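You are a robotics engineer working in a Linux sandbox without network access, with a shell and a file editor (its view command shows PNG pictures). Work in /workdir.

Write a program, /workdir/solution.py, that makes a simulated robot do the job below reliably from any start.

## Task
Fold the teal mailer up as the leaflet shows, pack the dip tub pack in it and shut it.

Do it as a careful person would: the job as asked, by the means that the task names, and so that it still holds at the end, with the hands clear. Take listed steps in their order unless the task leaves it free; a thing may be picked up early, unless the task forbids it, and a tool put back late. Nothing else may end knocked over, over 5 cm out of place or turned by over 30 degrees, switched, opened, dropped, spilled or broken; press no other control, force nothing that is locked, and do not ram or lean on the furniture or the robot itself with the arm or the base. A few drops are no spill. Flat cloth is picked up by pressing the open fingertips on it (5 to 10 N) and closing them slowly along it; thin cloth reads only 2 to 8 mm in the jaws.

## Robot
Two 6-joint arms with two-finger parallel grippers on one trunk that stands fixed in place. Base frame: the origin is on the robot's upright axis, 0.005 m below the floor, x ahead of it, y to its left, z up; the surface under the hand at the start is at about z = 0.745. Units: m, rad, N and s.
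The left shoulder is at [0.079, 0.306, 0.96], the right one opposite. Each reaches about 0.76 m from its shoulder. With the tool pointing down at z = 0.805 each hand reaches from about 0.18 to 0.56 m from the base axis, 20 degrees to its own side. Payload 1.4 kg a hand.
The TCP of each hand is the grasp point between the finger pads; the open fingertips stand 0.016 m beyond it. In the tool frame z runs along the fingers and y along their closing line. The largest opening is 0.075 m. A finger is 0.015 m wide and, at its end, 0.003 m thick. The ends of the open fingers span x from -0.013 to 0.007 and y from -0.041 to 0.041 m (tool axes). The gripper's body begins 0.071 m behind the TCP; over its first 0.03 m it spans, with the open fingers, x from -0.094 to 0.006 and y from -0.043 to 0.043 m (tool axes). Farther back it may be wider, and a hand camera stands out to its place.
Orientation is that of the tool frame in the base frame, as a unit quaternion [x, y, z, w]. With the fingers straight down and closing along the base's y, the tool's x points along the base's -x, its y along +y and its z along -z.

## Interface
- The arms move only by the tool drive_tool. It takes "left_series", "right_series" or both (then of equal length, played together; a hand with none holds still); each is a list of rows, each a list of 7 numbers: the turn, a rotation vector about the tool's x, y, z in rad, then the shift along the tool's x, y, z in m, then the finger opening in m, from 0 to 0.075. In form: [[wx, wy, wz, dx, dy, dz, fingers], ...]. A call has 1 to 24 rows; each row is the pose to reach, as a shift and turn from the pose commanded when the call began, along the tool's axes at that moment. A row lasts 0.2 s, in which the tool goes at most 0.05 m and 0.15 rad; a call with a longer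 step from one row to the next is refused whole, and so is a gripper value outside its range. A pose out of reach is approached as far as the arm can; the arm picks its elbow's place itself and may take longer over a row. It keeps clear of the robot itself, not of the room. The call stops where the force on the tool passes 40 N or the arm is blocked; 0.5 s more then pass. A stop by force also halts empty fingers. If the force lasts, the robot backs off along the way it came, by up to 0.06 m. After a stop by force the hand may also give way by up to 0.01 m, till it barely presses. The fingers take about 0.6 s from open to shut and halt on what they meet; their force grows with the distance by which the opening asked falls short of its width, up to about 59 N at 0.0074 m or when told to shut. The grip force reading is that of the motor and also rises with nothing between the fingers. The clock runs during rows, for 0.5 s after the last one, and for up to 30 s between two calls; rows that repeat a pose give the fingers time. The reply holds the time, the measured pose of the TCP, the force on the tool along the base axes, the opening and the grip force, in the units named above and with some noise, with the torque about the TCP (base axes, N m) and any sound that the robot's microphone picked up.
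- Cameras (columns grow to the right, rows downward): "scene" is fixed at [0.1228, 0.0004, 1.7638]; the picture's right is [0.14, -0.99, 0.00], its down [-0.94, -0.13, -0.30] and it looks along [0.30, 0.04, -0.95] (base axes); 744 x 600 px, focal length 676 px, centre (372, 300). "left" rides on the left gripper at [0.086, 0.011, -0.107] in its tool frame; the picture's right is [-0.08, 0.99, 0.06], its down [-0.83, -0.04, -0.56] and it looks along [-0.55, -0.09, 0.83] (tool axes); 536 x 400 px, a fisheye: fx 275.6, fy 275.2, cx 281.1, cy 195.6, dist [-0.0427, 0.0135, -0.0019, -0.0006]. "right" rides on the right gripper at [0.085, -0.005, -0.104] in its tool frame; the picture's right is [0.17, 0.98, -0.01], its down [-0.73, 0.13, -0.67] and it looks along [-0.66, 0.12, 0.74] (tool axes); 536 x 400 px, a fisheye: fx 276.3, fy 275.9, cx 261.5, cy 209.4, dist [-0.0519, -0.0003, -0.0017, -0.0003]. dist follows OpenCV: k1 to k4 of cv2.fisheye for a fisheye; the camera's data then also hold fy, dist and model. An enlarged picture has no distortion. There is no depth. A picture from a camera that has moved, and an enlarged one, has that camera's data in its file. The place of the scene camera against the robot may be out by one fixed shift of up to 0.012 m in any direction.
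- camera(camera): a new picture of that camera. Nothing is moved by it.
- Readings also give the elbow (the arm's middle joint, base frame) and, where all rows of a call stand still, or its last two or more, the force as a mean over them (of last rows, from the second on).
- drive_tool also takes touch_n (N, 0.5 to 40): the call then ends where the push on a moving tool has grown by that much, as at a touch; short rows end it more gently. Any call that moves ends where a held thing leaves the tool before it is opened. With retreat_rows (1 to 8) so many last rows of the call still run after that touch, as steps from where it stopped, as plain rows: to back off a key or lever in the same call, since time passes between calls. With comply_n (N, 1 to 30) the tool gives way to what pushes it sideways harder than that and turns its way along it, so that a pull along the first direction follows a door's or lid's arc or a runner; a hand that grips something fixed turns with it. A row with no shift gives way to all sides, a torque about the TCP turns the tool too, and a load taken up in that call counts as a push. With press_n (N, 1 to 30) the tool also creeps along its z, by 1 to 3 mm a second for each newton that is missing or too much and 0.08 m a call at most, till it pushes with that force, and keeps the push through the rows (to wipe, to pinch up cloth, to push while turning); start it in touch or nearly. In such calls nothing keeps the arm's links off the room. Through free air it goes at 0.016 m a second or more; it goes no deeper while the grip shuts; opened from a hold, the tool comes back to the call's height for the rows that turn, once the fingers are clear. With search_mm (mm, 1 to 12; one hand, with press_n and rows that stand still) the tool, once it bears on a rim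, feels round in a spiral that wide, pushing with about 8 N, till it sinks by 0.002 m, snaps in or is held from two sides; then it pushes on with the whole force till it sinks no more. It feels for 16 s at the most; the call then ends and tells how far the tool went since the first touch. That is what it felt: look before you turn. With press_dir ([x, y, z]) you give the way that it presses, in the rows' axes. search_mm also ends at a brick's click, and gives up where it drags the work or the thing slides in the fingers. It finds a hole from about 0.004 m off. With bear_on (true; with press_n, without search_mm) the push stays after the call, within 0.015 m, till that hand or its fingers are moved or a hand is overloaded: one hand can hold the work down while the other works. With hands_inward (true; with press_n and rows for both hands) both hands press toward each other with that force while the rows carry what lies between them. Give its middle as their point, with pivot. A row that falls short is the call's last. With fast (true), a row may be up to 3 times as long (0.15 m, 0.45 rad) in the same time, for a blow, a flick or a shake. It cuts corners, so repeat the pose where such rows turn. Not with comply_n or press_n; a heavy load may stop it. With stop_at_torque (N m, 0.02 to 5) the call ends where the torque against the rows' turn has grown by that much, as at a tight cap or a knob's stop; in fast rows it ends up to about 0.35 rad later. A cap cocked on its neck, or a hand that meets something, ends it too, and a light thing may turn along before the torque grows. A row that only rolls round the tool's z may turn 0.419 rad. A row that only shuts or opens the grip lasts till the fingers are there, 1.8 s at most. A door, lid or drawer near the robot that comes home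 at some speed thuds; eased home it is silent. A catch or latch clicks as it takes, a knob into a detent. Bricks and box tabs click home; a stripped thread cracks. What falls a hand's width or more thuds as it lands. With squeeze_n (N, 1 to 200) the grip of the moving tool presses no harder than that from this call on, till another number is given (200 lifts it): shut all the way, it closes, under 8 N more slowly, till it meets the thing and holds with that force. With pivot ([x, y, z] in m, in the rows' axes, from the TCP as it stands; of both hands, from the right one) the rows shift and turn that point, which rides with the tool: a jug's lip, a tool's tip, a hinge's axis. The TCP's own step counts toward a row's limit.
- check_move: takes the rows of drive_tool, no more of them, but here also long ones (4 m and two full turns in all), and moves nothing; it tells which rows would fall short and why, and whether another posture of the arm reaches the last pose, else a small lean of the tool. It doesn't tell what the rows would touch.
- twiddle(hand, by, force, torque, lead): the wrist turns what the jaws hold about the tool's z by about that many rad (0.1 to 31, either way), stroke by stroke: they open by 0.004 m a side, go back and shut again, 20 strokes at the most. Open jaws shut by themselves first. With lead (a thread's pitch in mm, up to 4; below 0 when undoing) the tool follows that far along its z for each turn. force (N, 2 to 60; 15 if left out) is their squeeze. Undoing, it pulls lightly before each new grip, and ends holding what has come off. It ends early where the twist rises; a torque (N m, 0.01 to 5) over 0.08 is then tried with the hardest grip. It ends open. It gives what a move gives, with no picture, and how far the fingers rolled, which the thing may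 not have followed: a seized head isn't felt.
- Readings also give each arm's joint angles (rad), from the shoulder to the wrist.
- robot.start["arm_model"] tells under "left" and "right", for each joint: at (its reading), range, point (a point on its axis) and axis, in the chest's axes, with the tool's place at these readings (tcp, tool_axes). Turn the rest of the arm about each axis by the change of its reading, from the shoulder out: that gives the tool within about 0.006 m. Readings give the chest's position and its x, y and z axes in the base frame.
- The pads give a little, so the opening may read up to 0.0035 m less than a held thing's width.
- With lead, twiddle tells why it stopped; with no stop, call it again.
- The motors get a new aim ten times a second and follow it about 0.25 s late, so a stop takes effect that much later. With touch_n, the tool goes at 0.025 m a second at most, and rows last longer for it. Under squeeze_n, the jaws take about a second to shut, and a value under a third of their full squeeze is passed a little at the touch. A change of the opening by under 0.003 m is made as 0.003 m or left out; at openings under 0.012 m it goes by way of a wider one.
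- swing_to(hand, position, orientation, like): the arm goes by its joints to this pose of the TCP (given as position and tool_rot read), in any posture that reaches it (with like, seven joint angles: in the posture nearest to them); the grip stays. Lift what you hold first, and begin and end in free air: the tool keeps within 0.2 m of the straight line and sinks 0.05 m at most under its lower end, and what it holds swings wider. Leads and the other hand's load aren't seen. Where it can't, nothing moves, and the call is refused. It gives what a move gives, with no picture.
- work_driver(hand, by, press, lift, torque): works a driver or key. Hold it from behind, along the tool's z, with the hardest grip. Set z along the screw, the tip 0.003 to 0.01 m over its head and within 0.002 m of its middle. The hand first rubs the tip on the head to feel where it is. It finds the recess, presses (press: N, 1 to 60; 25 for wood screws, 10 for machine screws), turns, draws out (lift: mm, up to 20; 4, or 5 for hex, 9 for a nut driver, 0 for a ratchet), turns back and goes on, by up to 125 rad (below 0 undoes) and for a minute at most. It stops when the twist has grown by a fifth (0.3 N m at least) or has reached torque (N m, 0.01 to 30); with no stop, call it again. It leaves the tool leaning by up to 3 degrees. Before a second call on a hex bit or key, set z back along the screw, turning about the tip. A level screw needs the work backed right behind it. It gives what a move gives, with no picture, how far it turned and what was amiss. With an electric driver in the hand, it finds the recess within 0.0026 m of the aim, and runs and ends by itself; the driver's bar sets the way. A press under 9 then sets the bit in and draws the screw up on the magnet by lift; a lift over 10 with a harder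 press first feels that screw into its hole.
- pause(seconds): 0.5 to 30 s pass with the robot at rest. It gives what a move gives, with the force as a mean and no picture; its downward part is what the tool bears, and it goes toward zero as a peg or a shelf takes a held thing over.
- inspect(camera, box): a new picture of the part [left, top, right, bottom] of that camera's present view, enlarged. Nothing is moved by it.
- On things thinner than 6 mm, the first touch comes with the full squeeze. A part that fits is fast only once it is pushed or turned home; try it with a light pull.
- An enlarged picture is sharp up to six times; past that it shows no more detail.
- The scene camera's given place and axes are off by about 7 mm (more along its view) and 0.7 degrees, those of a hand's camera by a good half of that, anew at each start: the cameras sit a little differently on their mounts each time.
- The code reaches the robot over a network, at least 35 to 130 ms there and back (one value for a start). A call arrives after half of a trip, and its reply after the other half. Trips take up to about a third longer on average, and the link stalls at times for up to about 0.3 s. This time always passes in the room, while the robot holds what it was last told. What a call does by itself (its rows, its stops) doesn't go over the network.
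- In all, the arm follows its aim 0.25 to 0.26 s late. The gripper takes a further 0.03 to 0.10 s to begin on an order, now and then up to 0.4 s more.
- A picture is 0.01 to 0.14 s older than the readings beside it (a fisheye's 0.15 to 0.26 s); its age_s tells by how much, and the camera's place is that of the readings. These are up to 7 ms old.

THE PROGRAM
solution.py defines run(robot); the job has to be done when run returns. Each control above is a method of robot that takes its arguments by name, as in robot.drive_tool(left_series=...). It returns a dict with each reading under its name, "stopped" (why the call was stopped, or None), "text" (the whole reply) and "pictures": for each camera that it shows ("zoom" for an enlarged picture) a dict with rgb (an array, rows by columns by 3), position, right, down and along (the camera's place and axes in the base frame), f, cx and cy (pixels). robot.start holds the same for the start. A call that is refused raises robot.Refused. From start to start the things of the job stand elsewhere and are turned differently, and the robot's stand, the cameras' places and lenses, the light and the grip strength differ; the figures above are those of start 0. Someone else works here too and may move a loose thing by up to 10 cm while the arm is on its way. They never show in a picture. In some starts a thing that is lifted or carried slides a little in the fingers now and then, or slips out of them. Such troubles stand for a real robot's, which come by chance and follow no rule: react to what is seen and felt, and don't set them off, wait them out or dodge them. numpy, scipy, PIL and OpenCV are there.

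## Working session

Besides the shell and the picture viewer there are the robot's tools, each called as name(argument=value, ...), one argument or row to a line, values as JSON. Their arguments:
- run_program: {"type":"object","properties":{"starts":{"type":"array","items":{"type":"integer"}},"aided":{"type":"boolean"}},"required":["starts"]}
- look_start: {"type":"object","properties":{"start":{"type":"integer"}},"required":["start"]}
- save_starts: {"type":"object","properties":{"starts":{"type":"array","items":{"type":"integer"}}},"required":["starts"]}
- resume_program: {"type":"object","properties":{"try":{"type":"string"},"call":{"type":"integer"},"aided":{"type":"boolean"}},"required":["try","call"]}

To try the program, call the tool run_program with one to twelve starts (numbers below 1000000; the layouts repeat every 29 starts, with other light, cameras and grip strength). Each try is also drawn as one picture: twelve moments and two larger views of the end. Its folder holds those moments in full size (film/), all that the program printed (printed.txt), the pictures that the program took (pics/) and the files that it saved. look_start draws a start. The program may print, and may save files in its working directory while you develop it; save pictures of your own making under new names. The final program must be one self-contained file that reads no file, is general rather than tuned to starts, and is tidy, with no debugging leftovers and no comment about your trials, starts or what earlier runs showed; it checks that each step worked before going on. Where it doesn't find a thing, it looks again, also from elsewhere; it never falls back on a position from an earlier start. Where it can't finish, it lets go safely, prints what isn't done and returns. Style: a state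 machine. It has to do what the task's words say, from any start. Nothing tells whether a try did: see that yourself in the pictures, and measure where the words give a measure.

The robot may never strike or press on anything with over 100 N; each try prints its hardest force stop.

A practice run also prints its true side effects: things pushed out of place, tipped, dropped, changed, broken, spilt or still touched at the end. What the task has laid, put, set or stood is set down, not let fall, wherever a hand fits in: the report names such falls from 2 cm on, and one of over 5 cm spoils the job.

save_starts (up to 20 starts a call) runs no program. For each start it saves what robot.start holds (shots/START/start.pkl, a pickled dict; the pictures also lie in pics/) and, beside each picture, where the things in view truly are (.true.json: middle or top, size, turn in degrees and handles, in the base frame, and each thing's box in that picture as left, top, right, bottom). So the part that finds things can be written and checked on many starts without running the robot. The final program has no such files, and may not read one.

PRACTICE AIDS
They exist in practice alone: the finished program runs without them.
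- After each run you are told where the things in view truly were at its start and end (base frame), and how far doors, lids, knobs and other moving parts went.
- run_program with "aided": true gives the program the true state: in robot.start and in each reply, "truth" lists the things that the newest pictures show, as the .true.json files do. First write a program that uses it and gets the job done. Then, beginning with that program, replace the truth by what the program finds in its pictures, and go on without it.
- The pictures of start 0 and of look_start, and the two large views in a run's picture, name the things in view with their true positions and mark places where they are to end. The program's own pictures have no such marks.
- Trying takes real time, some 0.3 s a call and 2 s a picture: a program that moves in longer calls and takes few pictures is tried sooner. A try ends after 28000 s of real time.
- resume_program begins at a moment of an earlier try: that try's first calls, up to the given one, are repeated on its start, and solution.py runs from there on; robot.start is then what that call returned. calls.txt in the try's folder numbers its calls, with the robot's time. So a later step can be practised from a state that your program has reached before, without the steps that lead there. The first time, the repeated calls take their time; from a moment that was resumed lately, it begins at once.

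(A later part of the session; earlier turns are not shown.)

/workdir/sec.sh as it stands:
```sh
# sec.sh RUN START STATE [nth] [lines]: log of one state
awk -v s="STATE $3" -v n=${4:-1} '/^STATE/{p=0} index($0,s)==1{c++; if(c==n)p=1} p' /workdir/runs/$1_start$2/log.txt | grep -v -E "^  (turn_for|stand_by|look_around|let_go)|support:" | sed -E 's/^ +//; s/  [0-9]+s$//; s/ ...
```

```bash
cd /workdir && cat src/f_blank.py src/j_job.py
```

```text
class BlankSteps(Bench):
    """From the flat blank to standing front and back walls."""

    FORK = 71
    VIEWPOINTS = (((200, -30, 170), aim(0, 86)), ((160, 40, 140), aim(-10, 55, -45)), ((170, -20, 90), aim(15, 35)),
                  ((120, -30, 120), aim(70, 45)), ((130, -40, 110), down(20)))

    def survey(self):
        """Find the blank, the pack and the leaflet, and calibrate both arms on the blank."""
        x, y, _ = self.where()
        pairs = []
        for point, axes in self.VIEWPOINTS:
            self.hands.go({side: [self.place(np.clip(x, 360, 400), min(y, 150), -90, side)(point, axes, 75)]
                           for side in SIDES}, by_joints=True)
            self.hands.wait(0.5)
            pairs.append([self.eyes.view(side) for side in SIDES])
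        self.eyes.calibrate(pairs)
        self.look_around()
        self.leaflet = self.eyes.leaflet()
        a, w, H = self.belief['size']
        x = self.where()[0]
        self.blank_x = max(x - H, min(np.clip(x, 300, 420), self.leaflet[:, 0, 0].min() - 3 * w - 2 * H))
        nearest = Mailer(self.belief.values).points[:, 0].min()
        self.box_x = max(nearest + w - 10, np.clip(x, 375, 385) + max(self.belief[side + ' base'][0] for side in SIDES))
        self.surveyed = True

    def check_flat(self):
        self.require(self.belief['lift'][1] < 15, 'the blank does not lie flat')

    def is_aligned(self, tries):
        leeway = vec(20, 30, 5) * max(1, tries - 2)
        return np.all(np.abs(self.where() - (self.blank_x, 70, -92)) < leeway)

    def align(self):
        """Drag the blank, with a fingertip on each side, to where both hands can work on it."""
        a, w, H = self.belief['size']
        start, target = self.where(), vec(self.blank_x, 70, -92)
        target[2] += 5 * np.tanh((target[2] - start[2]) / 5)
        spots = {'left': [(a + H / 2, 0)],
                 'right': [(np.interp(start[1], (100, 300), (a - 25, a + 1.5 * H)), 0), (a + 10, 2 * w + H)]}

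        def touch(side, t, z, force=0):
            here, ahead = (self.place(*(start + (target - start) * s), side).world([*spots[side][0], z])
                           for s in (t, t + 0.1))
            frame = self.place(0, 0, (t - 0.5) * (target[2] - start[2]) - 90, side)
            pull = 0.4 * unit(ahead - here) @ frame.axes * (t > 0)
            return frame(frame.local(here), down(20), 0, force * (pull - UP), firm=LOOSE)

        self.check_flat()
        if self.awkwardness('right', touch('right', 0, 3)) > 22:
            spots['right'].reverse()
        self.hands.go({side: [touch(side, 0, 70)] for side in SIDES}, by_joints=True)
        self.hands.go({side: [touch(side, 0, 15)] for side in SIDES})
        self.eyes.look()
        self.hands.go({side: [touch(side, 0, 3, 1), touch(side, 0, 3, 6)] for side in SIDES}, step=5)
        self.hands.go({side: [touch(side, t, 3, 6) for t in np.linspace(0.01, 1, 20)] for side in SIDES})
        for side in SIDES:
            self.hands.settle(side)
        self.hands.go({side: [Goal(), touch(side, 1, 70)] for side in SIDES})
        self.look_around()

    def fold_back(self):
        """Lift the blank by its right strip, take it over by its front and roll it about the back wall's hinge."""
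        self.check_flat()
        self.pinch_strip(self.ease_strip())
        self.hand_over()
        self.crease_back()

    def ease_strip(self):
        """Rub the right strip's edge up with the flat of the fingers; it then stays a little off the table."""
        left, go_left, a, w, H = self.hand('left')
        box, go, *_ = self.hand('right')
        end = a + 2 * H + RIM - 1.2
        self.hands.go({'left': [left([60, 0, 70], aim(20, 62), 0)], 'right': [box([end + 15, 0, 70], aim(0, 86), 0)]},
                      by_joints=True)
        self.hands.go({'left': [left([30, 0, 14])], 'right': [box([end + 12, 0, 20], aim(0, 86), firm=EXACT)]})
        self.eyes.look()
        left, box = self.box('left'), self.box('right')
        go_left(left([30, 0, 2], force=-UP), step=3)
        self.hands.settle('left')
        go_left(Goal(force=-10 * UP))
        self.holds['left'] = 'floor'
        go(box([end + 7, 0, 5]))
        go(box([end + 6, 0, -2.5], force=-UP), box([end - 3, 0, -2.5], force=(-1.5, 0, -1)), step=3)
        self.hands.settle('right')
        go(box(force=(-3, 0, -0.5)))
        edge = box.local(self.hands.settle('right'))

        def rub(z, force):
            return box(edge + (-z * z / 150, 0, z), force=(-force, 0, 0))

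        go(*[rub(z, 3) for z in (5, 10, 16, 21, 26)], step=3)
        self.hands.wait(4)
        go(*[rub(z, 2.5) for z in (21, 16, 10, 5)], rub(5, 0), box(edge + (10, 0, 5)), step=3)
        return edge

    def pinch_strip(self, edge):
        box, go, *_ = self.hand('right')

        def scoop(u, z, dip, force=(0, 0, 0)):
            axes = rot_y(-dip) @ aim(10, 0)
            return box(edge + (u, 0, z), axes, 16, force, finger(axes, -UP, 16))

        go(scoop(8, 25, 33), scoop(5, 6, 33))
        go(scoop(4, 1, 33, -UP), scoop(-14, 1, 33, (-1.5, 0, -1)), step=3)
        go(scoop(-22, 4, 29, (-1, 0, 0)), scoop(-28, 12, 24, (-0.5, 0, 0)), step=4)
        go(box(edge + (-29, 0, 14), gap=0), squeeze_n=200)
        self.pinch('right', 'strip')
        self.let_go('left', back=40)
        self.hands.move('left', self.box('left')([300, -20, 150], aim(10, 20), 50))

    def hand_over(self):
        """Tilt the blank up on its far end, so that the left hand can fork over the front wall and the floor."""
        box, go, a, w, H = self.hand('right')
        tip, axes = self.hands.arms['right'].pose()
        tip, axes = box.local(tip) + (3, 0, -10), rot_y(16) @ box.axes.T @ axes
        heel = vec(-60, 3 * w + 2 * H - 9, 0)
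        start = self.where()
        target = vec(np.interp(start[0], (300, 420), (310, 380)), 55, -114)

        def tilted(t, pitch, roll):
            flat = self.place(*(start + (target - start) * t))
            R = flat.axes @ rot_x(-pitch) @ rot_y(-roll)
            return Frame(flat.world(heel) - R @ heel, R)

        while target[1] < 100 and self.awkwardness('right', tilted(1, 58, 10)(tip, axes, firm=EXACT)) > 1:
            target += (6, 15, -1)
        way = [tilted(*stage)(tip, axes, firm=EXACT) for stage in ((0, 1, 3), (0, 8, 14), (0.5, 30, 12), (1, 55, 10))]
        self.way_back = 'right', way[2::-1]
        go(*way[1:], step=12)
        self.check_grip('right')
        self.belief.put(tilted(1, 54, 14), 12, 5)
        self.belief.fold(PANELS[1:], 0, 2)
        self.eyes.look()
        left, go_left, *_ = self.hand('left')
        deep, axes = vec(15, self.FORK + 6 - w - H, 0), aim(80, 0, 180)
        go_left(left(deep - 130 * axes[:, 2] + (200, 0, 40), axes, 50), by_joints=True)
        go_left(left(deep - 98 * axes[:, 2], axes, firm=EXACT))
        go_left(left(deep), step=12)
        self.pinch('left', 'blank')
        self.way_back = None
        self.let_go('right', spread=48)
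        self.hands.move('right', self.place(330, 0, -90)([300, 20, 170], aim(10, 35)), by_joints=True)
        self.belief.loosen('lift', (5, 2, 2))
        self.eyes.look()

    def crease_back(self):
        """Press the back wall's hinge on the table and fold the floor far over it, so that it keeps a right angle."""
        held, go, a, w, H = self.hand('left')
        tip, axes = self.hands.arms['left'].pose()
        hinge, beyond = vec(0, w, 0), vec(0, 2 * w + 2 * H - 9, 0)
        tip, axes = held.local(tip) - hinge, held.axes.T @ axes * (1, -1, 1)
        far = np.interp(self.blank_x, (300, 420), (0, 1))
        spot = vec(310, 80, -114) + far * vec(55, 85, 14)
        flat = self.place(*spot, 'left')

        def roll(angle, force=0, up=0, gap=None):
            """Past upright the jaws open as the card slants in them, and the palm bears on its edge."""
            lean = min(angle, np.interp(angle, (120, 145), (100, 95)) - 6 * far)
            slant = np.radians(min(angle, 137) - lean) * (gap is None)
            gap = gap or min(75, 2 * self.FORK * np.tan(slant))
            point = hinge + rot_x(-angle) @ (tip + (0, self.FORK / np.cos(slant) - self.FORK, 0))
            point += beyond - rot_x(-up) @ beyond
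            return flat(point, rot_x(-lean) @ axes, gap, -force * UP, finger(axes, -UP, gap), EXACT)

        go(roll(55, up=50), roll(57, 1, 35), roll(61, 1, 20), step=12)
        go(roll(65, 2, 8), *[roll(angle, 4) for angle in (68, 80, 94)], step=8)
        self.check_grip('left')
        go(*[roll(angle, np.interp(angle, (105, 125), (4, 3))) for angle in range(96, 147, 2)], step=8)
        self.hands.wait(12)
        go(roll(130, 1), *[roll(angle, 1, gap=75) for angle in (112, 100, 85, 72)], step=8)
        self.let_go('left', back=110)
        self.hands.move('left', self.place(*spot, 'left')([200, 0, 220], down(30)))
        floor, turn = self.place(*spot), rot_x(-85)
        self.belief.put(Frame(floor.world(hinge - turn @ hinge), floor.axes @ turn), 10, 6)
        self.belief.fold('back', 85, 8)
        self.eyes.look()

    def fold_front(self):
        """Take the front wall from above, bring the floor down at the work place and fold the wall up from it."""
        _, go, a, w, H = self.hand('left')
        start, target = self.where(), vec(self.box_x, 0, -90)
        near = vec(min(self.box_x, self.blank_x + 35), -15, -90)
        pitch = self.belief['lift'][1]
        lean = pitch + self.belief['front']

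        def grip(place, pitch, lean, force=0, up=0, out=0, gap=0):
            R = rot_x(90 - lean)
            point = vec(50, w, up) + rot_x(-pitch) @ (0, -2 * w, 0) + R @ (18 * UP - out * down(20)[:, 2])
            return self.place(*place, 'left')(point, R @ down(20), gap, -force * UP, firm=EXACT)

        self.hands.move('right', self.place(*near)([a + 2 * H + 75, -30, 130], firm=LOOSE))
        go(grip(start, pitch, lean, out=H + 5, gap=50))
        go(grip(start, pitch, lean, gap=50), step=15)
        self.pinch('left', 'front wall')
        go(grip(start, 80, 80, up=18), grip(near - (30, 0, 0), 72, 72, up=22), grip(near, 55, 55), step=15)
        go(*[grip(near, *stage) for stage in ((40, 58, 1), (22, 65, 2), (5, 75, 2))], grip(target, 0, 80, 1), step=8)
        go(grip(target, 0, 95, 6), grip(target, 0, 112, 6), step=8)
        self.hands.wait(5)
        go(grip(target, 0, 90, 12))
        self.check_grip('left')
        self.belief.put(self.place(*target), 8, 3)
        self.belief.fold(BOTH_WALLS, (90, 72), 8)
        self.eyes.look()


class State(Enum):
    """The steps of the job. Each is carried out by the method of its name."""

    TAKE_STOCK = 'find the mailer'
    SURVEY = 'measure the blank'
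    FIND_PACK = 'find the pack'
    PARK_PACK = 'move the pack out of the way'
    ALIGN = 'slide the blank into reach'
    FOLD_BACK = 'fold the back wall up'
    FOLD_FRONT = 'fold the front wall up'
    FOLD_EAR = 'fold the {} {} ear in'
    RAISE_STRIP = 'raise the {} side strip'
    ROLL_SIDE = 'roll and lock the {} side wall'
    MAKE_ROOM = 'slide the box away from the pack'
    PUT_PACK_IN = 'put the pack in'
    FOLD_FLAP = 'fold the flap'
    CREASE_WING = 'crease the {} wing'
    FOLD_WING = 'fold the {} wing in'
    SHUT_LID = 'shut the lid'


class Job(BlankSteps, SideSteps, PackSteps, LidSteps):
    """The state machine. A step is a state and its arguments; the next is chosen from how things look after it."""

    TRIES = 4

    def __init__(self, robot):
        super().__init__(robot)
        self.tries = Counter()
        self.lost = True                            # whether things have to be found afresh

    def wall_step(self):
        """The next step toward standing front and back walls."""
        if max(self.belief[wall] for wall in BOTH_WALLS) >= 45:
            return (State.FOLD_FRONT,) if self.belief['lift'][1] > 30 else None
        if self.pack is None:
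            return (State.FIND_PACK,)
        if not self.is_clear(self.pack) or self.handier(self.pack)[0] > 20:
            return (State.PARK_PACK,)
        return (State.FOLD_BACK,) if self.is_aligned(self.tries[(State.ALIGN,)]) else (State.ALIGN,)

    def side_step(self):
        """The next step toward locked side walls."""
        open_sides = [side for side in ('right', 'left') if side not in self.locked]
        for side in [side for side in open_sides if not self.is_curled(side)]:
            for wall in BOTH_WALLS:
                if self.belief[f'{side} {wall} ear'] < 78:
                    return State.FOLD_EAR, side, wall
            if self.belief[f'{side} outer'] < 14:
                return State.RAISE_STRIP, side
        return (State.ROLL_SIDE, open_sides[-1]) if open_sides else None

    def pack_step(self):
        """The next step toward a packed box. Work on the lid begins only once the pack has been seen inside."""
        if self.belief['lid'] > 25 or self.belief['flap'] >= 35:
            return None
        if self.pack is None or any(self.holds.values()):
            return (State.FIND_PACK,)
        if self.is_packed():
            return None
        return (State.MAKE_ROOM,) if self.room_lacking() > 0 else (State.PUT_PACK_IN,)

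    def lid_step(self):
        """The next step toward a shut lid."""
        lid, flap = self.belief['lid'], self.belief['flap']
        if lid > 25:
            return None if lid > 85 and flap > 75 else (State.SHUT_LID,)
        if flap < 35:
            return (State.FOLD_FLAP,)
        for side in ('right', 'left'):
            wing = self.belief[f'{side} wing']
            if wing < 84:
                return (State.FOLD_WING if wing > 18 else State.CREASE_WING), side
        return (State.SHUT_LID,)

    def next_step(self):
        if self.lost:
            return (State.TAKE_STOCK,)
        if not self.surveyed:
            return (State.SURVEY,)
        return self.wall_step() or self.side_step() or self.pack_step() or self.lid_step()

    def release(self):
        """Set down what is carried, let go and take both hands away."""
        if self.way_back:
            (side, goals), self.way_back = self.way_back, None
            self.attempt(self.hands.move, side, *goals, step=12)
        for side in sorted(SIDES, key=lambda side: bool(self.holds[side])):
            away = self.hands.arms[side].pose()[0] - self.box().origin
            if self.surveyed and (self.holds[side] or away[2] < 80 or np.linalg.norm(away) < 280):
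                self.attempt(self.let_go, side)
                self.attempt(self.stand_by, side)
            self.attempt(self.hands.park, side)

    def likely_shapes(self):
        """The ways (hinges, their angles, the floor's pitch) in which the mailer may lie once it is let go."""
        back = self.belief['back']
        if self.belief['flap'] >= 35:
            return [(('lid', 'flap'), angles, 0) for angles in self.LID_AND_FLAP]
        if self.locked or not self.surveyed:
            return []
        if max(back, self.belief['front']) >= 45:
            return [('back', back, 0), ('back', back, back)]
        return [('back', angle, pitch) for angle, pitch in ((0, 0), (35, 0), (40, 40), (70, 0), (75, 75))]

    def take_stock(self):
        """Find the mailer and the pack afresh."""
        self.release()
        self.look_around(self.likely_shapes())
        self.lost = False
        del self.tries[(State.TAKE_STOCK,)]

    def attempt(self, action, *arguments, **options):
        try:
            action(*arguments, **options)
        except (Trouble, self.robot.Refused) as trouble:
            print(f'{action.__name__}: {trouble}')
            self.lost = True

    def carry_out(self, step):
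        state, *arguments = step
        self.tries[step] += 1
        self.attempt(getattr(self, state.name.lower()), *arguments)

    def run(self):
        while (step := self.next_step()) and self.tries[step] < self.TRIES:
            self.carry_out(step)
        self.release()
        if step:
            state, *arguments = step
            print(f'Not done: {state.value.format(*arguments)}, and all that follows. The mailer is not shut.')
        else:
            print('The mailer is folded, packed and shut.')


def run(robot):
    Job(robot).run()
```

```bash
cd /workdir && for n in 2 3 4; do sh sec.sh 094 35 fold_back $n 60; done; sh sec.sh 094 37 fold_back 1 22; sh sec.sh 093 50 fold_back 1 22; cat t/ease.py; ls runs/094* | head -30; ls
```

```text
STATE fold_back call 174 t=261 real=379
64 l[60 0 70] e[0 0 0] F[0 0 -1] r[221 2 70] e[1 2 0] F[0 -1 -1] 
66 l[30 0 14] e[0 0 0] F[0 0 1] r[218 -1 19] e[1 -1 -1] F[0 0 0] 
LOOK22 ok 397/424 [318 68 -95] d[5 -1 -2] dyaw0
69 l[30 1 4] e[0 1 2] F[-1 0 -3] 
71 l[31 1 3] e[1 0 -1] F[-1 0 -10] 
73 r[212 -1 5] e[1 -1 1] F[0 0 0] 
74 r[210 -1 1] e[8 -1 3] F[-4 -1 -8] 
76 r[207 0 2] e[-3 1 1] F[-3 0 0] 
82 r[203 0 27] e[0 0 0] F[-3 0 0] Ro=8 Rt=6 Ri=5 
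84 r[219 2 7] e[2 2 0] F[-1 -1 -1] Ro=1 Rt=1 Ri=1 
94 r[210 -6 12] e[-2 -6 4] F[0 1 -2] g15.9 
95 r[201 0 5] e[8 0 2] F[-13 -3 -9] g16.2 m[259 78 744 -96 0] 
96 r[196 0 7] e[17 0 -7] F[-17 -1 -6] g16.8 m[260 83 744 -96 0] 
97 r[176 5 15] e[-2 5 0] F[1 0 1] m[261 87 744 -96 0] 
89 r[179 0 14] e[1 0 -1] F[-2 0 -1] 
PRINT fold_back: the right hand has no strip
FAILED fold_back
STATE fold_back call 221 t=317 real=478
64 l[60 -3 65] e[0 -3 -5] F[2 0 3] r[220 2 71] e[0 2 1] F[0 0 -1] 
66 l[30 0 13] e[0 0 -1] F[1 0 2] r[216 -1 20] e[0 -1 0] F[0 0 0] 
LOOK29 ok 396/425 [321 80 -96] d[5 -2 -2] dyaw0
69 l[30 1 4] e[0 1 2] F[-2 0 -4] 
71 l[31 1 4] e[1 0 -1] F[0 0 -10] 
73 r[212 2 6] e[0 2 1] F[0 0 -1] 
74 r[207 0 1] e[5 0 3] F[-3 -1 -5] 
76 r[206 1 1] e[-1 1 0] F[-3 0 0] 
82 r[203 0 26] e[1 -1 0] F[-3 0 0] Ro=8 Rt=6 Ri=5 
84 r[217 1 6] e[0 0 1] F[0 0 -1] Ro=1 Rt=1 Ri=1 
94 r[210 -1 9] e[-1 -2 2] F[-1 1 -1] g15.9 
95 r[201 1 4] e[9 0 3] F[-14 -3 -9] g15.9 m[261 90 744 -96 0] 
96 r[195 -1 6] e[17 -2 -7] F[-17 -1 -6] g16.5 m[262 96 744 -97 0] 
97 r[176 4 14] e[-2 4 0] F[0 0 0] m[263 100 744 -97 0] 
89 r[178 0 14] e[0 -1 0] F[0 0 0] 
PRINT fold_back: the right hand has no strip
FAILED fold_back
STATE fold_back call 268 t=377 real=571
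64 l[59 -2 67] e[-1 -2 -3] F[2 0 3] r[220 1 70] e[0 1 0] F[0 0 0] 
66 l[29 0 14] e[-1 0 0] F[1 0 2] r[218 -2 20] e[1 -2 0] F[0 0 0] 
LOOK36 ok 399/434 [324 92 -97] d[6 -1 -2] dyaw0
69 l[30 0 4] e[0 0 2] F[-1 0 -3] 
71 l[30 0 3] e[1 0 -1] F[0 0 -9] 
73 r[213 2 5] e[1 2 0] F[0 -1 -1] 
74 r[208 0 1] e[6 0 4] F[-3 -1 -6] 
76 r[207 1 2] e[-1 1 1] F[-3 0 -2] 
82 r[203 1 27] e[0 0 0] F[-3 0 0] Ro=9 Rt=6 Ri=5 
84 r[218 4 6] e[1 3 0] F[-1 -1 -1] Ro=1 Rt=1 Ri=1 
94 r[210 -4 11] e[-2 -5 3] F[1 1 -1] g16.5 
95 r[202 -2 5] e[9 -3 2] F[-12 -2 -8] g16.5 m[264 103 744 -97 0] 
96 r[197 -3 8] e[18 -4 -6] F[-19 -2 -8] g17.1 m[265 106 744 -98 0] 
97 r[175 5 18] e[-2 3 2] F[1 -1 -1] m[265 108 744 -98 0] 
89 r[176 5 17] e[-2 3 1] F[1 -1 -1] 
PRINT fold_back: the right hand has no strip
FAILED fold_back
PRINT HALT failed fold_back
82 r[207 0 25] e[1 -1 -2] F[-3 0 1] Ro=7 Rt=6 Ri=5 
84 r[219 1 5] e[-2 0 0] F[0 0 0] Ro=1 Rt=1 Ri=1 
94 r[217 4 3] e[2 3 -3] F[1 -1 2] g16.9 
95 r[198 3 2] e[2 2 1] F[-3 0 -2] g16.9 Ro=4 
96 r[194 3 3] e[12 2 -9] F[-7 1 0] g17.2 
97 r[189 6 17] e[8 5 2] F[-6 0 -3] g2.2 Ro=0 Rt=10 Ri=14 
89 r[188 6 16] e[7 5 2] F[-6 0 -3] g2.2 
00 l[303 -20 149] e[3 0 0] F[-1 0 0] g50.2 
20 r[245 32 226] e[1 0 -4] F[0 -1 0] g2.2 m[470 20 953 -101 55] Rt=0 Ri=3 
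LOOK14 ok 525/650 [501 11 -101] d[4 1 -3] lift[160 56 7]
27 l[260 -33 320] e[1 0 -1] F[0 0 0] g50.2 
28 l[48 -51 296] e[-2 -3 -2] F[0 1 -1] g50.2 
29 l[21 6 225] e[-2 -1 4] F[0 1 -1] g50.2 m[471 20 955 -101 56] B=2 
89 l[22 7 225] e[-1 0 4] F[0 1 -1] g2.2 
33 r[333 -42 170] e[0 -1 0] F[0 0 0] g50.2 
LOOK15 ok 398/452 [501 12 -101] d[2 2 -1] lift[162 56 7]
56 l[132 -83 144] e[-5 6 8] F[1 1 -4] g2.2 m[408 153 873 -101 58] B=24 lid=13 
57 l[136 -49 77] e[-1 9 -1] F[0 -1 -1] g2.2 m[428 151 802 -100 90] B=90 lid=1 
59 l[137 -21 36] e[-1 6 12] F[0 1 -9] g75.0 m[459 146 789 -100 132] B=131 
61 l[137 -93 71] e[0 -6 -3] F[0 1 -1] g74.6 m[429 152 800 -100 76] B=76 
63 l[327 -117 220] e[2 -1 0] F[-1 0 0] g74.6 
LOOK16 ok 703/803 [439 152 -100] d[-2 2 -1] lift[0 77 0] B:75/76
STATE fold_back call 87 t=130 real=130
59 l[59 1 72] e[-1 1 1] F[0 0 0] r[238 1 70] e[-1 1 0] F[0 0 1] 
61 l[31 -4 12] e[1 -4 -2] F[0 0 0] r[235 -2 17] e[0 -2 -2] F[0 0 1] 
LOOK11 ok 452/474 [483 86 -91] d[-2 2 0] dyaw-0
64 l[31 -3 3] e[1 -3 1] F[0 1 -1] 
66 l[32 -3 2] e[1 0 -1] F[0 0 -9] 
68 r[231 -1 4] e[1 -1 -1] F[0 0 0] 
69 r[224 -1 0] e[3 -1 3] F[-2 0 -3] 
71 r[223 -1 0] e[0 0 1] F[-3 0 -2] 
77 r[221 0 24] e[2 1 -2] F[-3 0 -1] Ro=6 Rt=5 Ri=4 
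79 r[229 -2 4] e[-5 -1 -1] F[1 0 1] Ro=-0 Rt=0 Ri=0 
89 r[230 0 3] e[2 1 -3] F[0 0 2] g17.0 
90 r[218 5 2] e[9 5 1] F[-6 0 -3] g17.0 m[426 90 739 -91 0] 
91 r[211 7 3] e[16 8 -10] F[-7 0 1] g17.3 m[427 97 739 -91 0] 
92 r[208 8 9] e[14 9 -5] F[-6 -1 -1] m[427 99 739 -91 0] Rt=3 Ri=3 
89 r[208 8 9] e[14 9 -5] F[-6 -1 -1] 
PRINT fold_back: the right hand has no strip
FAILED fold_back
import glob,re,sys
for f in sorted(glob.glob('runs/*/log.txt')):
    if int(f[5:8])<int(sys.argv[1]): continue
    T={}; out=''; n=m=0
    for l in open(f):
        T.update({k:int(v) for k,v in re.findall(r'(\w+)=(-?\d+)',l)}); A=''.join(str(T.get(k,0)) for k in ('Ro','Rt','Ri'))
        if l.startswith('STATE'): n=m=0
        if l.startswith('  ease_strip'):
            n+=1
            if n>7: out+=' '+A+(re.search(r' e(\[.*?\])',l)[1] if n==9 else '')
        if l.startswith('  pinch_strip'):
            m+=1
            if m==2: out+=' F'+re.search(r' F\[(\S+)',l)[1]
    if out: print(f[6:8]+'/'+f[14:-8]+out,end=' ;')
runs/094_start0:
calls.txt
film
film.png
log.txt
look_1.bin
look_10.bin
look_11.bin
look_12.bin
look_13.bin
look_14.bin
look_15.bin
look_16.bin
look_17.bin
look_18.bin
look_19.bin
look_2.bin
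look_20.bin
look_21.bin
look_22.bin
look_23.bin
look_24.bin
look_25.bin
look_26.bin
look_27.bin
look_28.bin
look_29.bin
look_3.bin
look_30.bin
look_31.bin
dev
ed.py
lg.sh
mk.py
old
old_src_085
old_src_087
old_src_089
old_src_091
old_src_092
old_src_093
pics
runs
sec.sh
shots
solution.py
src
start0
t
view
```

```bash
cd /workdir && cat src/e_bench.py; sed -n 1,400p src/b_arm.py
```

```text
BALL = vec(0, 0, -5)                                # the middle of the shut fingers' end
BOTH_WALLS = ('front', 'back')
RESTS = [vec(swing, 0.1, 1.75, 1.25, 1.4, 0) for swing in (-0.7, -1.2, -1.8)]


class Bench:
    """The hands and eyes at the table, with the moves that many steps share."""

    def __init__(self, robot):
        self.robot, self.hands = robot, Hands(robot)
        self.eyes = Eyes(robot, self.hands)
        self.holds = dict.fromkeys(SIDES)           # what each hand holds or bears on
        self.way_back = None                        # the hand that carries something, and goals that set it down
        self.pack = None                            # the pack's place (x, y, yaw), if it is known
        self.leaflet = None                         # the leaflet's outline on the table
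        self.blank_x = self.box_x = None            # how far ahead the flat blank and the box are worked on
        self.locked = set()                         # the sides whose tabs have clicked home
        self.surveyed = False

    @property
    def belief(self):
        return self.eyes.belief

    def box(self, side='right'):
        return Mailer(self.belief.values).frame(side)

    def place(self, x, y, yaw, side='right'):
        """The frame that the mailer's floor would have at that place on the table."""
        return Frame([x, y, self.belief['table'] + 1.5], rot_z(yaw) * (SIGN[side], 1, 1))

    def where(self):
        """The place (x, y, yaw) of the floor's middle, were the floor flat on the table."""
        place = self.belief['place']
        return place - rot_z(place[2])[:, 1] * self.belief['size'][1]

    def hand(self, side):
        """The floor's frame as seen from that side, a way to move that hand, and the mailer's size."""
        return self.box(side), partial(self.hands.move, side), *self.belief['size']

    def off_leaflet(self, point):
        return -cv2.pointPolygonTest(self.leaflet, point[:2], True)

    def require(self, condition, complaint):
        if not condition:
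            raise Trouble(complaint)

    def aside(self, side):
        """A point beside the mailer where the hand has room to turn."""
        x, y, _ = self.where()
        return self.place(max(x, 320), min(y, 120), -90, side).world([self.belief['size'][0] + 160, -30, 130])

    def turn_for(self, side, goal):
        """Bring the hand, beside the mailer, into the posture for a goal."""
        self.free(side)
        self.hands.move(side, goal._replace(point=self.aside(side), at=np.zeros(3), force=np.zeros(3), firm=LOOSE),
                        by_joints=True)

    def pinch(self, side, thing, widths=(1, 4.5), squeeze=200):
        self.hands.move(side, Goal(gap=0), Goal(), Goal(), squeeze_n=squeeze)
        self.holds[side] = thing
        self.check_grip(side, widths)

    def check_grip(self, side, widths=(1, 4.5)):
        self.require(widths[0] < self.hands.arms[side].gap < widths[1], f'the {side} hand has no {self.holds[side]}')

    def let_go(self, side, spread=30, back=70):
        """Take the force off, open the jaws if they hold something, and back off."""
        arm, go = self.hands.arms[side], partial(self.hands.move, side)
        point, axes = self.hands.settle(side), arm.pose()[1]
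        grips = arm.gap > arm.goal.gap + 1
        point, self.holds[side] = point + 15 * UP * (not grips), None
        gap = min(75, arm.gap + spread * grips)
        go(Goal(), Goal(gap=gap), Goal(point, axes), Goal(point - back * axes[:, 2], axes))

    def free(self, side):
        if self.holds[side]:
            self.let_go(side)
            self.stand_by(side)

    def stand_by(self, side):
        self.hands.move(side, Goal(self.aside(side), at=np.zeros(3), firm=LOOSE))

    def view_from(self, side, x, y):
        """A picture that the hand takes from high above that place."""
        self.hands.move(side, self.place(x, y, -90, side)([0, 0, 260], aim(0, 80), 75), by_joints=True)
        self.hands.wait(0.5)
        return self.eyes.view(side)

    def clear_view(self):
        """Rest both arms where they hide least from the scene camera."""
        rests = {side: min(RESTS, key=partial(self.eyes.hidden_by, side)) for side in SIDES}
        self.hands.go({side: [Goal(*arm.pose(rests[side]), at=np.zeros(3), firm=EXACT)]
                       for side, arm in self.hands.arms.items()}, by_joints=True)

    def look_around(self, shapes=()):
        """Find the mailer with the scene camera or else with those of the hands, and note where the pack is."""
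        self.clear_view()
        self.eyes.overview = self.eyes.view('scene')
        found = self.eyes.find(self.eyes.overview, shapes)
        for side, y in (('left', 200), ('right', -100)):
            if not found:
                found = self.eyes.find(self.view_from(side, 400, y), shapes)
                self.clear_view()
        self.require(found, 'the mailer is not to be seen')
        self.pack = self.eyes.pack(self.eyes.overview)

    def centre(self, side, y=0):
        """Slide the box, which that hand holds, back to the work place if it has strayed."""
        target = vec(self.box_x, y, -90)
        if np.any(np.abs(self.where() - target) > (12, 15, 3.5)):
            box, (tip, axes) = self.box(), self.hands.arms[side].pose()
            self.hands.move(side, self.place(*target)(box.local(tip), box.axes.T @ axes, firm=EXACT), step=8)
            self.belief.put(self.place(*target), 4, 2)

    def bear_down(self, side, press=5):
        self.hands.settle(side)
        self.hands.move(side, Goal(axes=self.hands.arms[side].pose()[1], force=-press * UP, firm=EXACT), squeeze_n=200)

    def hold_front(self, side, press=12, u=35, z=24, lean=20):
        """Take the front wall from above, stand it upright and press it on the table."""
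        def grip(angle, out=0, gap=None, force=0):
            R = rot_x(90 - angle)
            point = vec(u, -w, 0) + R @ (z * UP - out * down(lean)[:, 2])
            return self.box(side)(point, R @ down(lean), gap, -force * UP, firm=EXACT)

        if self.holds[side] != 'front wall':
            _, go, a, w, H = self.hand(side)
            self.free(OTHER[side])
            self.turn_for(side, grip(80, gap=34))
            self.eyes.look()
            angle = self.belief['front']
            go(grip(angle, H + 10))
            go(grip(angle), step=15)
            self.pinch(side, 'front wall')
            self.centre(side)
            go(grip(angle, force=press / 2), grip(90, force=press))
            self.belief.fold('front', 89.5, self.belief.slop['front'])

    def hold_side(self, side):
        """Take a finished side wall from above."""
        def grip(z):
            return self.box(side)([a - RIM / 2, 0, z], rot_x(35) @ aim(0, 90), 35, firm=IN_PLANE)

        if self.holds[side] != 'side wall':
            _, go, a, w, H = self.hand(side)
            self.turn_for(side, grip(H))
            self.eyes.look()
            go(grip(H + 25))
            go(grip(25), step=10)
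            self.pinch(side, 'side wall', (7, 12))
            self.centre(side)
            self.bear_down(side)

    def awkwardness(self, side, goal):
        """How many degrees the arm falls short of a goal's orientation; large if it misses the point."""
        arm = self.hands.arms[side]
        q, unmet = arm.solve(goal)
        return np.degrees(np.linalg.norm(log_rot(goal.axes.T @ arm.pose(q)[1]))) + 20 * max(0, unmet - 3)

MOST_ROWS = 24
USUAL_TABLE = 741                                   # a first guess; the pictures tell the height
TIP = vec(0, 0, 16)                                 # the fingertips from the TCP; all other tool points count from them

# How the six moving joints give: per radian of trail, at rest, and unread under the weight at the hand's centre.
STIFFNESS = vec(80, 80, 80, 10, 10, 10) * 1000
DROOP = vec(0, -2.5, -2.5, 0, -1, -1.5) / 1000
SAG = vec(0, 1.5, 1, 8, 8, 8) * 9e-6
HAND_CENTRE = vec(-35, 0, -116)

# The hand's corners and the wrist's joints keep their distance from the table, the robot's shelf and the shoulder.
HULL = vec([-94, 20, -60], [-94, -20, -60], [88, 0, -124], [-94, 45, -116], [-94, -45, -116],
           [6, 45, -87], [6, -45, -87], [6, 45, -116], [6, -45, -116], [-44, 0, -186])
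CARRIED_BY = np.vstack([np.ones((len(HULL), 6)), np.tri(6, k=-1)[3:]])
OVER_TABLE = vec(12, 12, 40, 12, 12, 12, 12, 12, 12, 47, 47, 47, 47)
SHELF_EDGE = vec(148, 0, 832)
OFF_BODY = vec(*[49] * 9, *[66] * 4, *[80] * 10)

EASY_BEND = (0.8, 1.3, 0.8, 1.57, 0)                # the posture from which others are sought
STRETCH = vec(0, 0.007, -0.014, 0.007, 0, 0)        # a change of posture that leads away from the body
EXACT, IN_PLANE, LOOSE = vec(600, 600, 600), vec(600, 10, 600), vec(10, 10, 10)


class Goal(NamedTuple):
    """What a hand is to do next. What is left out stays as it was, except that the force ends."""

    point: np.ndarray = None
    axes: np.ndarray = None
    gap: float = None                               # between the fingers
    force: np.ndarray = np.zeros(3)                 # that the fingertips are to exert
    at: np.ndarray = None                           # the tool's point that goes to the point
    firm: np.ndarray = None                         # how much the turn about each tool axis matters


class Trouble(Exception):
    """A step did not go as planned."""


class Frame:
    """A place to describe motions from. Its axes may be mirrored, so that one description serves both hands."""

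    def __init__(self, origin, axes):
        self.origin, self.axes = np.array(origin, float), np.array(axes, float)

    def world(self, point):
        return self.origin + np.asarray(point, float) @ self.axes.T

    def local(self, point):
        return (point - self.origin) @ self.axes

    def __call__(self, point=None, axes=None, gap=None, force=(0, 0, 0), at=None, firm=None):
        """The goal that is given so in this frame."""
        if axes is not None:
            axes = tool_axes(self.axes @ axes[:, 2], self.axes @ axes[:, 0])
        if point is not None:
            point = self.world(point)
            at = np.zeros(3) if at is None else at * vec(1, np.sign(np.linalg.det(self.axes)), 1)
        return Goal(point, axes, gap, self.axes @ force, at, firm)


class Arm:
    """One arm's kinematics, with the give and friction of its joints. Its third joint never moves."""

    def __init__(self, start, side):
        model, self.side = start['arm_model'][side], side
        chest, turn = vec(*start['chest position']) * 1000, np.array(start['chest axes']).T
        joints = {key: np.delete(model[key], 2, 0) for key in ('at', 'range', 'point', 'axis')}
        self.zero = joints['at']
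        self.low, self.high = joints['range'].T
        self.low[1] = max(self.low[1], -0.25)
        self.points = joints['point'] * 1000 @ turn.T + chest
        self.axes = np.array([unit(turn @ axis) for axis in joints['axis']])
        self.tool = Rotation.from_matrix(turn @ np.array(model['tool_axes']).T).as_matrix()
        self.tip = turn @ model['tcp'] * 1000 + chest + self.tool @ TIP
        self.offset, self.base, self.table, self.caution = np.zeros(6), self.displaced(), USUAL_TABLE, 0

    def displaced(self, error=np.zeros(6)):
        """The base frame as it moves along with an arm whose shoulder is shifted and turned by that error."""
        R = exp_rot(error[3:])
        return Frame(self.points[0] + error[:3] - R @ self.points[0], R)

    def chain(self, q, base=None):
        """The fingertips' place, the tool's axes, and each joint's point and axis."""
        base = base or self.base
        R, shift, points, axes = base.axes, base.origin, np.zeros((6, 3)), np.zeros((6, 3))
        for i in range(6):
            points[i], axes[i] = R @ self.points[i] + shift, R @ self.axes[i]
            R = R @ exp_rot(self.axes[i] * (q[i] - self.zero[i]))
            shift = points[i] - R @ self.points[i]
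        return R @ self.tip + shift, R @ self.tool, points, axes

    def sag(self, q):
        """How far the hand's weight bends the joints beyond their readings."""
        tip, R, points, axes = self.chain(q)
        return -SAG * np.cross(axes, tip + R @ HAND_CENTRE - points)[:, 2]

    def true(self, q):
        return q + self.offset + self.sag(q)

    def pose(self, q=None):
        return self.chain(self.true(self.q) if q is None else q)[:2]

    def recalibrate(self, offset, base, table):
        """Take over new errors of the joints and the shoulder, leaving the hand where it is."""
        self.offset, self.base, self.table = offset, self.displaced(base), table
        tip, R = self.pose(self.true(self.row[0]))
        self.goal = self.goal._replace(point=tip + R @ self.goal.at, axes=R)

    def levers(self, q):
        """How each joint moves the fingertips."""
        tip, _, points, axes = self.chain(q)
        return np.cross(axes, tip - points)

    def read(self, reply):
        self.q = np.delete(reply[self.side + '_joint angles'], 2)
        self.gap = reply[self.side + '_grip_width'] * 1000

    def restart(self, command, gap):
        """Go on from where the arm is, with its motors aiming at that posture and gap."""
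        self.command, self.way = command, np.sign(command - self.q)
        self.goal = Goal(*self.pose(), gap, np.zeros(3), np.zeros(3), LOOSE)
        self.row = self.q, gap, np.zeros(3)

    def misfit(self, q, goal):
        """How far a posture is from the goal, and how deep in the table, the robot's shelf and the joints' ends."""
        tip, R, points, axes = self.chain(q)
        point = tip + R @ goal.at
        hull = np.vstack([tip + HULL @ R.T, points[3:]])
        moves = np.cross(axes, hull[:, None] - points) * CARRIED_BY[..., None]
        low = np.minimum(hull[:, 2] - self.table - OVER_TABLE, 0)
        aimed = self.base.local(hull) + (np.cross(axes, tip - points) @ goal.force / STIFFNESS - self.offset) @ moves
        away = np.vstack([np.maximum(aimed - SHELF_EDGE, 0) * [1, 0, 1], aimed[:len(HULL)] - self.points[1]])
        distance = np.linalg.norm(away, axis=1) + 1e-9
        near = np.minimum(distance - OFF_BODY - self.caution, 0)
        past = q - np.clip(q, self.low + self.offset + 0.09, self.high + self.offset - 0.09)
        errors = np.r_[3 * (point - goal.point), goal.firm * log_rot(goal.axes.T @ R), low, near, 300 * past]
        half = goal.axes @ exp_rot(errors[3:6] / goal.firm / 2)
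        parting = np.einsum('ijk,ik->ij', np.vstack([moves, moves[:len(HULL)]]), away / distance[:, None])
        slopes = np.vstack([3 * np.cross(axes, point - points).T, goal.firm[:, None] * (axes @ half).T,
                            moves[..., 2] * (low < 0)[:, None], parting * (near < 0)[:, None],
                            np.diag(300 * (past != 0))])
        return errors, slopes

    def solve(self, goal, q=None):
        """The true joint angles, sought from q on, that meet a goal best, and what they leave unmet (mm)."""
        if q is None:
            x, y, _ = goal.point - 120 * goal.axes[:, 2] - self.points[0]
            q = vec(np.arctan2(y * SIGN[self.side], x), *EASY_BEND)
        errors, slopes = self.misfit(q, goal)
        damping = 30.0
        for _ in range(150):
            step = -np.linalg.solve(slopes.T @ slopes + damping * np.eye(6), slopes.T @ errors)
            if np.abs(step).max() < 1e-4:
                break
            trial = q + step * min(1, 0.3 / np.abs(step).max())
            e, s = self.misfit(trial, goal)
            trial = trial - np.linalg.solve(s.T @ s + 3000 * np.eye(6), s.T @ e)
            e, s = self.misfit(trial, goal)
            if e @ e < errors @ errors:
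                q, errors, slopes, damping = trial, e, s, damping / 3
            else:
                damping = damping * 5 + 30
        return q, np.linalg.norm(errors * np.r_[np.ones(3), 0.35 * (goal.firm > 100), np.full(len(errors) - 6, 0.4)])

    def slack(self, q):
        """How far each joint trails its command before friction lets it move."""
        return vec(5, 11 + 16 * max(0, np.sin(q[1])), 12, 12, 13, 10) / 1000

    def lag(self):
        """The way from where the hand is to its goal."""
        tip, R = self.pose()
        return self.goal.point - tip - R @ self.goal.at

    def force_for(self, shift):
        """The force under which the arm gives by that shift."""
        levers = self.levers(self.q)
        return np.linalg.solve(levers.T / STIFFNESS @ levers + np.eye(3) / 2, shift)

    def plan(self, goals, step, by_joints=False):
        """Rows of (joint readings, gap, force) through the goals, and the last goal as it will be met."""
        last, q, rows = self.goal, self.true(self.q), []
        for goal in goals:
            if goal.axes is not None and goal.firm is None:
                goal = goal._replace(firm=LOOSE)
            goal = Goal(*[old if new is None else new for old, new in zip(last, goal)])
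            begin = q
            end, unmet = self.solve(goal, None if by_joints else q)
            if unmet > 16:
                raise Trouble(f'the {self.side} hand cannot reach {goal.point.round()}')
            goal = goal._replace(axes=self.pose(end)[1])
            turn = log_rot(last.axes.T @ goal.axes)
            swing = np.abs(end - begin)
            count = max(1, np.linalg.norm(goal.point - last.point) / step, np.linalg.norm(turn) / 0.1,
                        np.linalg.norm(goal.force - last.force) / 2.5, abs(goal.gap - last.gap) / 20,
                        by_joints * max(swing[:3].sum() / 0.07, swing.sum() / 0.13))
            for t in np.linspace(0, 1, int(np.ceil(count)) + 1)[1:]:
                between = Goal(*[a + (b - a) * t for a, b in zip(last, goal)])
                between = between._replace(axes=last.axes @ exp_rot(turn * t), firm=np.minimum(last.firm, goal.firm))
                direct = begin + (end - begin) * t + np.sin(np.pi * t) * self.caution * STRETCH
                q = direct if by_joints or t == 1 else self.solve(between, q)[0]
                rows.append((2 * q - self.true(q), between.gap, between.force))
            last = goal
        return rows, last

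    def commands(self, rows, q):
        """Joint commands that lead the soft, sticking joints along the rows, in steps that the robot accepts."""
        last, way, commands = self.command, self.way, []
        for row in rows:
            wanted, gap, force = row
            change = wanted - q
            moves = (np.abs(change) > 0.002) | (change * way > 0)
            way, q = np.where(moves, np.sign(change), way), np.where(moves, wanted, q)
            command = wanted + DROOP + way * self.slack(q) + self.levers(wanted) @ force / STIFFNESS
            command = np.clip(command, self.low + 0.01, self.high - 0.01)
            (p0, R0), (p1, R1) = self.pose(last), self.pose(command)
            count = int(max(np.linalg.norm(p1 - p0) / 45, np.linalg.norm(log_rot(R0.T @ R1)) / 0.14)) + 1
            commands += [(last + (command - last) * (i + 1) / count, gap, way, row) for i in range(count)]
            last = command
        return commands

    def series(self, commands):
        """The commands as rows for drive_tool."""
        p0, R0 = self.pose(self.command)
        rows, turn = [], np.zeros(3)
        for q, gap, *_ in commands:
            p, R = self.pose(q)
            shift, shortest = R0.T @ (p - R @ TIP - p0) + TIP, log_rot(R0.T @ R)
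            turn = shortest - 2 * np.pi * unit(shortest) * (np.linalg.norm(shortest - turn) > np.pi)
            rows.append(np.r_[turn, shift / 1000, np.clip(gap, 0, 75) / 1000].tolist())
        return rows


def row_count(commands):
    """The rows that the hands' commands take, with one more to come to rest."""
    return max(map(len, commands.values())) + 1


class Hands:
    """Moves both arms and listens for the clicks of tabs."""

    def __init__(self, robot):
        self.robot, self.clicks = robot, 0
        self.arms = {side: Arm(robot.start, side) for side in SIDES}
        self.take(robot.start)
        for arm in self.arms.values():
            arm.restart(arm.q, arm.gap)

    def take(self, reply):
        self.reply = reply
        self.clicks += reply.get('heard', '').count('click')
        for arm in self.arms.values():
            arm.read(reply)

    def series(self, commands, numbers):
        return {side + '_series': self.arms[side].series([rows[min(i, len(rows) - 1)] for i in numbers])
                for side, rows in commands.items()}

    def go(self, goals, step=30, by_joints=False, **options):
        """Move one hand or both through their goals, step mm a row, wider of the robot's body where that is needed."""
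        for caution in (0, 8, 16, 28):
            commands, ends = {}, {}
            for side, path in goals.items():
                arm = self.arms[side]
                arm.caution = caution
                rows, ends[side] = arm.plan(path, step, by_joints)
                commands[side] = arm.commands(rows, arm.q)
            count = row_count(commands)
            samples = np.linspace(0, count - 1, min(count, MOST_ROWS)).round().astype(int)
            if 'short' not in self.robot.check_move(**self.series(commands, samples))['text']:
                self.drive(commands, options)
                for side, goal in ends.items():
                    self.arms[side].goal = goal
                return
        raise Trouble('the robot is in its own way')

    def drive(self, commands, options):
        """Play the commands. Card that slides out of the jaws ends a call but not the move; steps check grips."""
        count = row_count(commands)
        while count:
            self.take(self.robot.drive_tool(**self.series(commands, range(min(count, MOST_ROWS))), **options))
            stop = self.reply['stopped'] or re.search('out of reach.*|$', self.reply['text'])[0]
            done = int(re.search(r'row (\d+)|$', stop)[1] or MOST_ROWS)
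            count = max(0, count - done)
            for side, rows in commands.items():
                arm = self.arms[side]
                arm.command, _, arm.way, arm.row = rows[:done][-1]
                commands[side] = rows[done:] or rows[-1:]
            if 'left the tool' in stop:
                for side, arm in self.arms.items():
                    arm.command = arm.q
                    commands[side] = arm.commands([row for *_, row in commands.get(side, [[arm.row]])], arm.row[0])
                count = row_count(commands)
            elif stop:
                for arm in self.arms.values():
                    arm.restart(arm.q, arm.row[1])
                raise Trouble('a move was ' + stop)

    def move(self, side, *goals, **options):
        self.go({side: goals}, **options)

    def follow(self, side, goals, limit, **options):
        """Go through the goals one by one, adding up to limit newtons where the hand lags behind."""
        arm, extra = self.arms[side], np.zeros(3)
        for goal in goals:
            for _ in range(3):
                self.move(side, goal._replace(force=goal.force + extra), **options)
                lag = arm.lag()
                extra += 0.7 * arm.force_for(lag)
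                extra *= limit / max(limit, np.linalg.norm(extra))
                if np.linalg.norm(lag) < 5:
                    break

    def settle(self, side):
        """Accept the place where the hand has come to rest as its goal."""
        arm = self.arms[side]
        tip, R = arm.pose()
        arm.goal = arm.goal._replace(point=tip + R @ arm.goal.at)
        return arm.goal.point

    def wait(self, seconds):
        self.take(self.robot.pause(seconds=seconds))

    def park(self, side):
        """Swing the arm out of the way, whatever posture it is in."""
        arm = self.arms[side]
        position, R = vec(200, -500 * SIGN[side], 980), tool_axes(-UP, [-0.6, SIGN[side], 0])
        self.take(self.robot.swing_to(hand=side, position=(position / 1000).tolist(),
                                      orientation=Rotation.from_matrix(R).as_quat().tolist()))
        arm.restart(arm.solve(arm.base(position, R, at=-TIP, firm=EXACT), arm.q)[0], arm.row[1])
```

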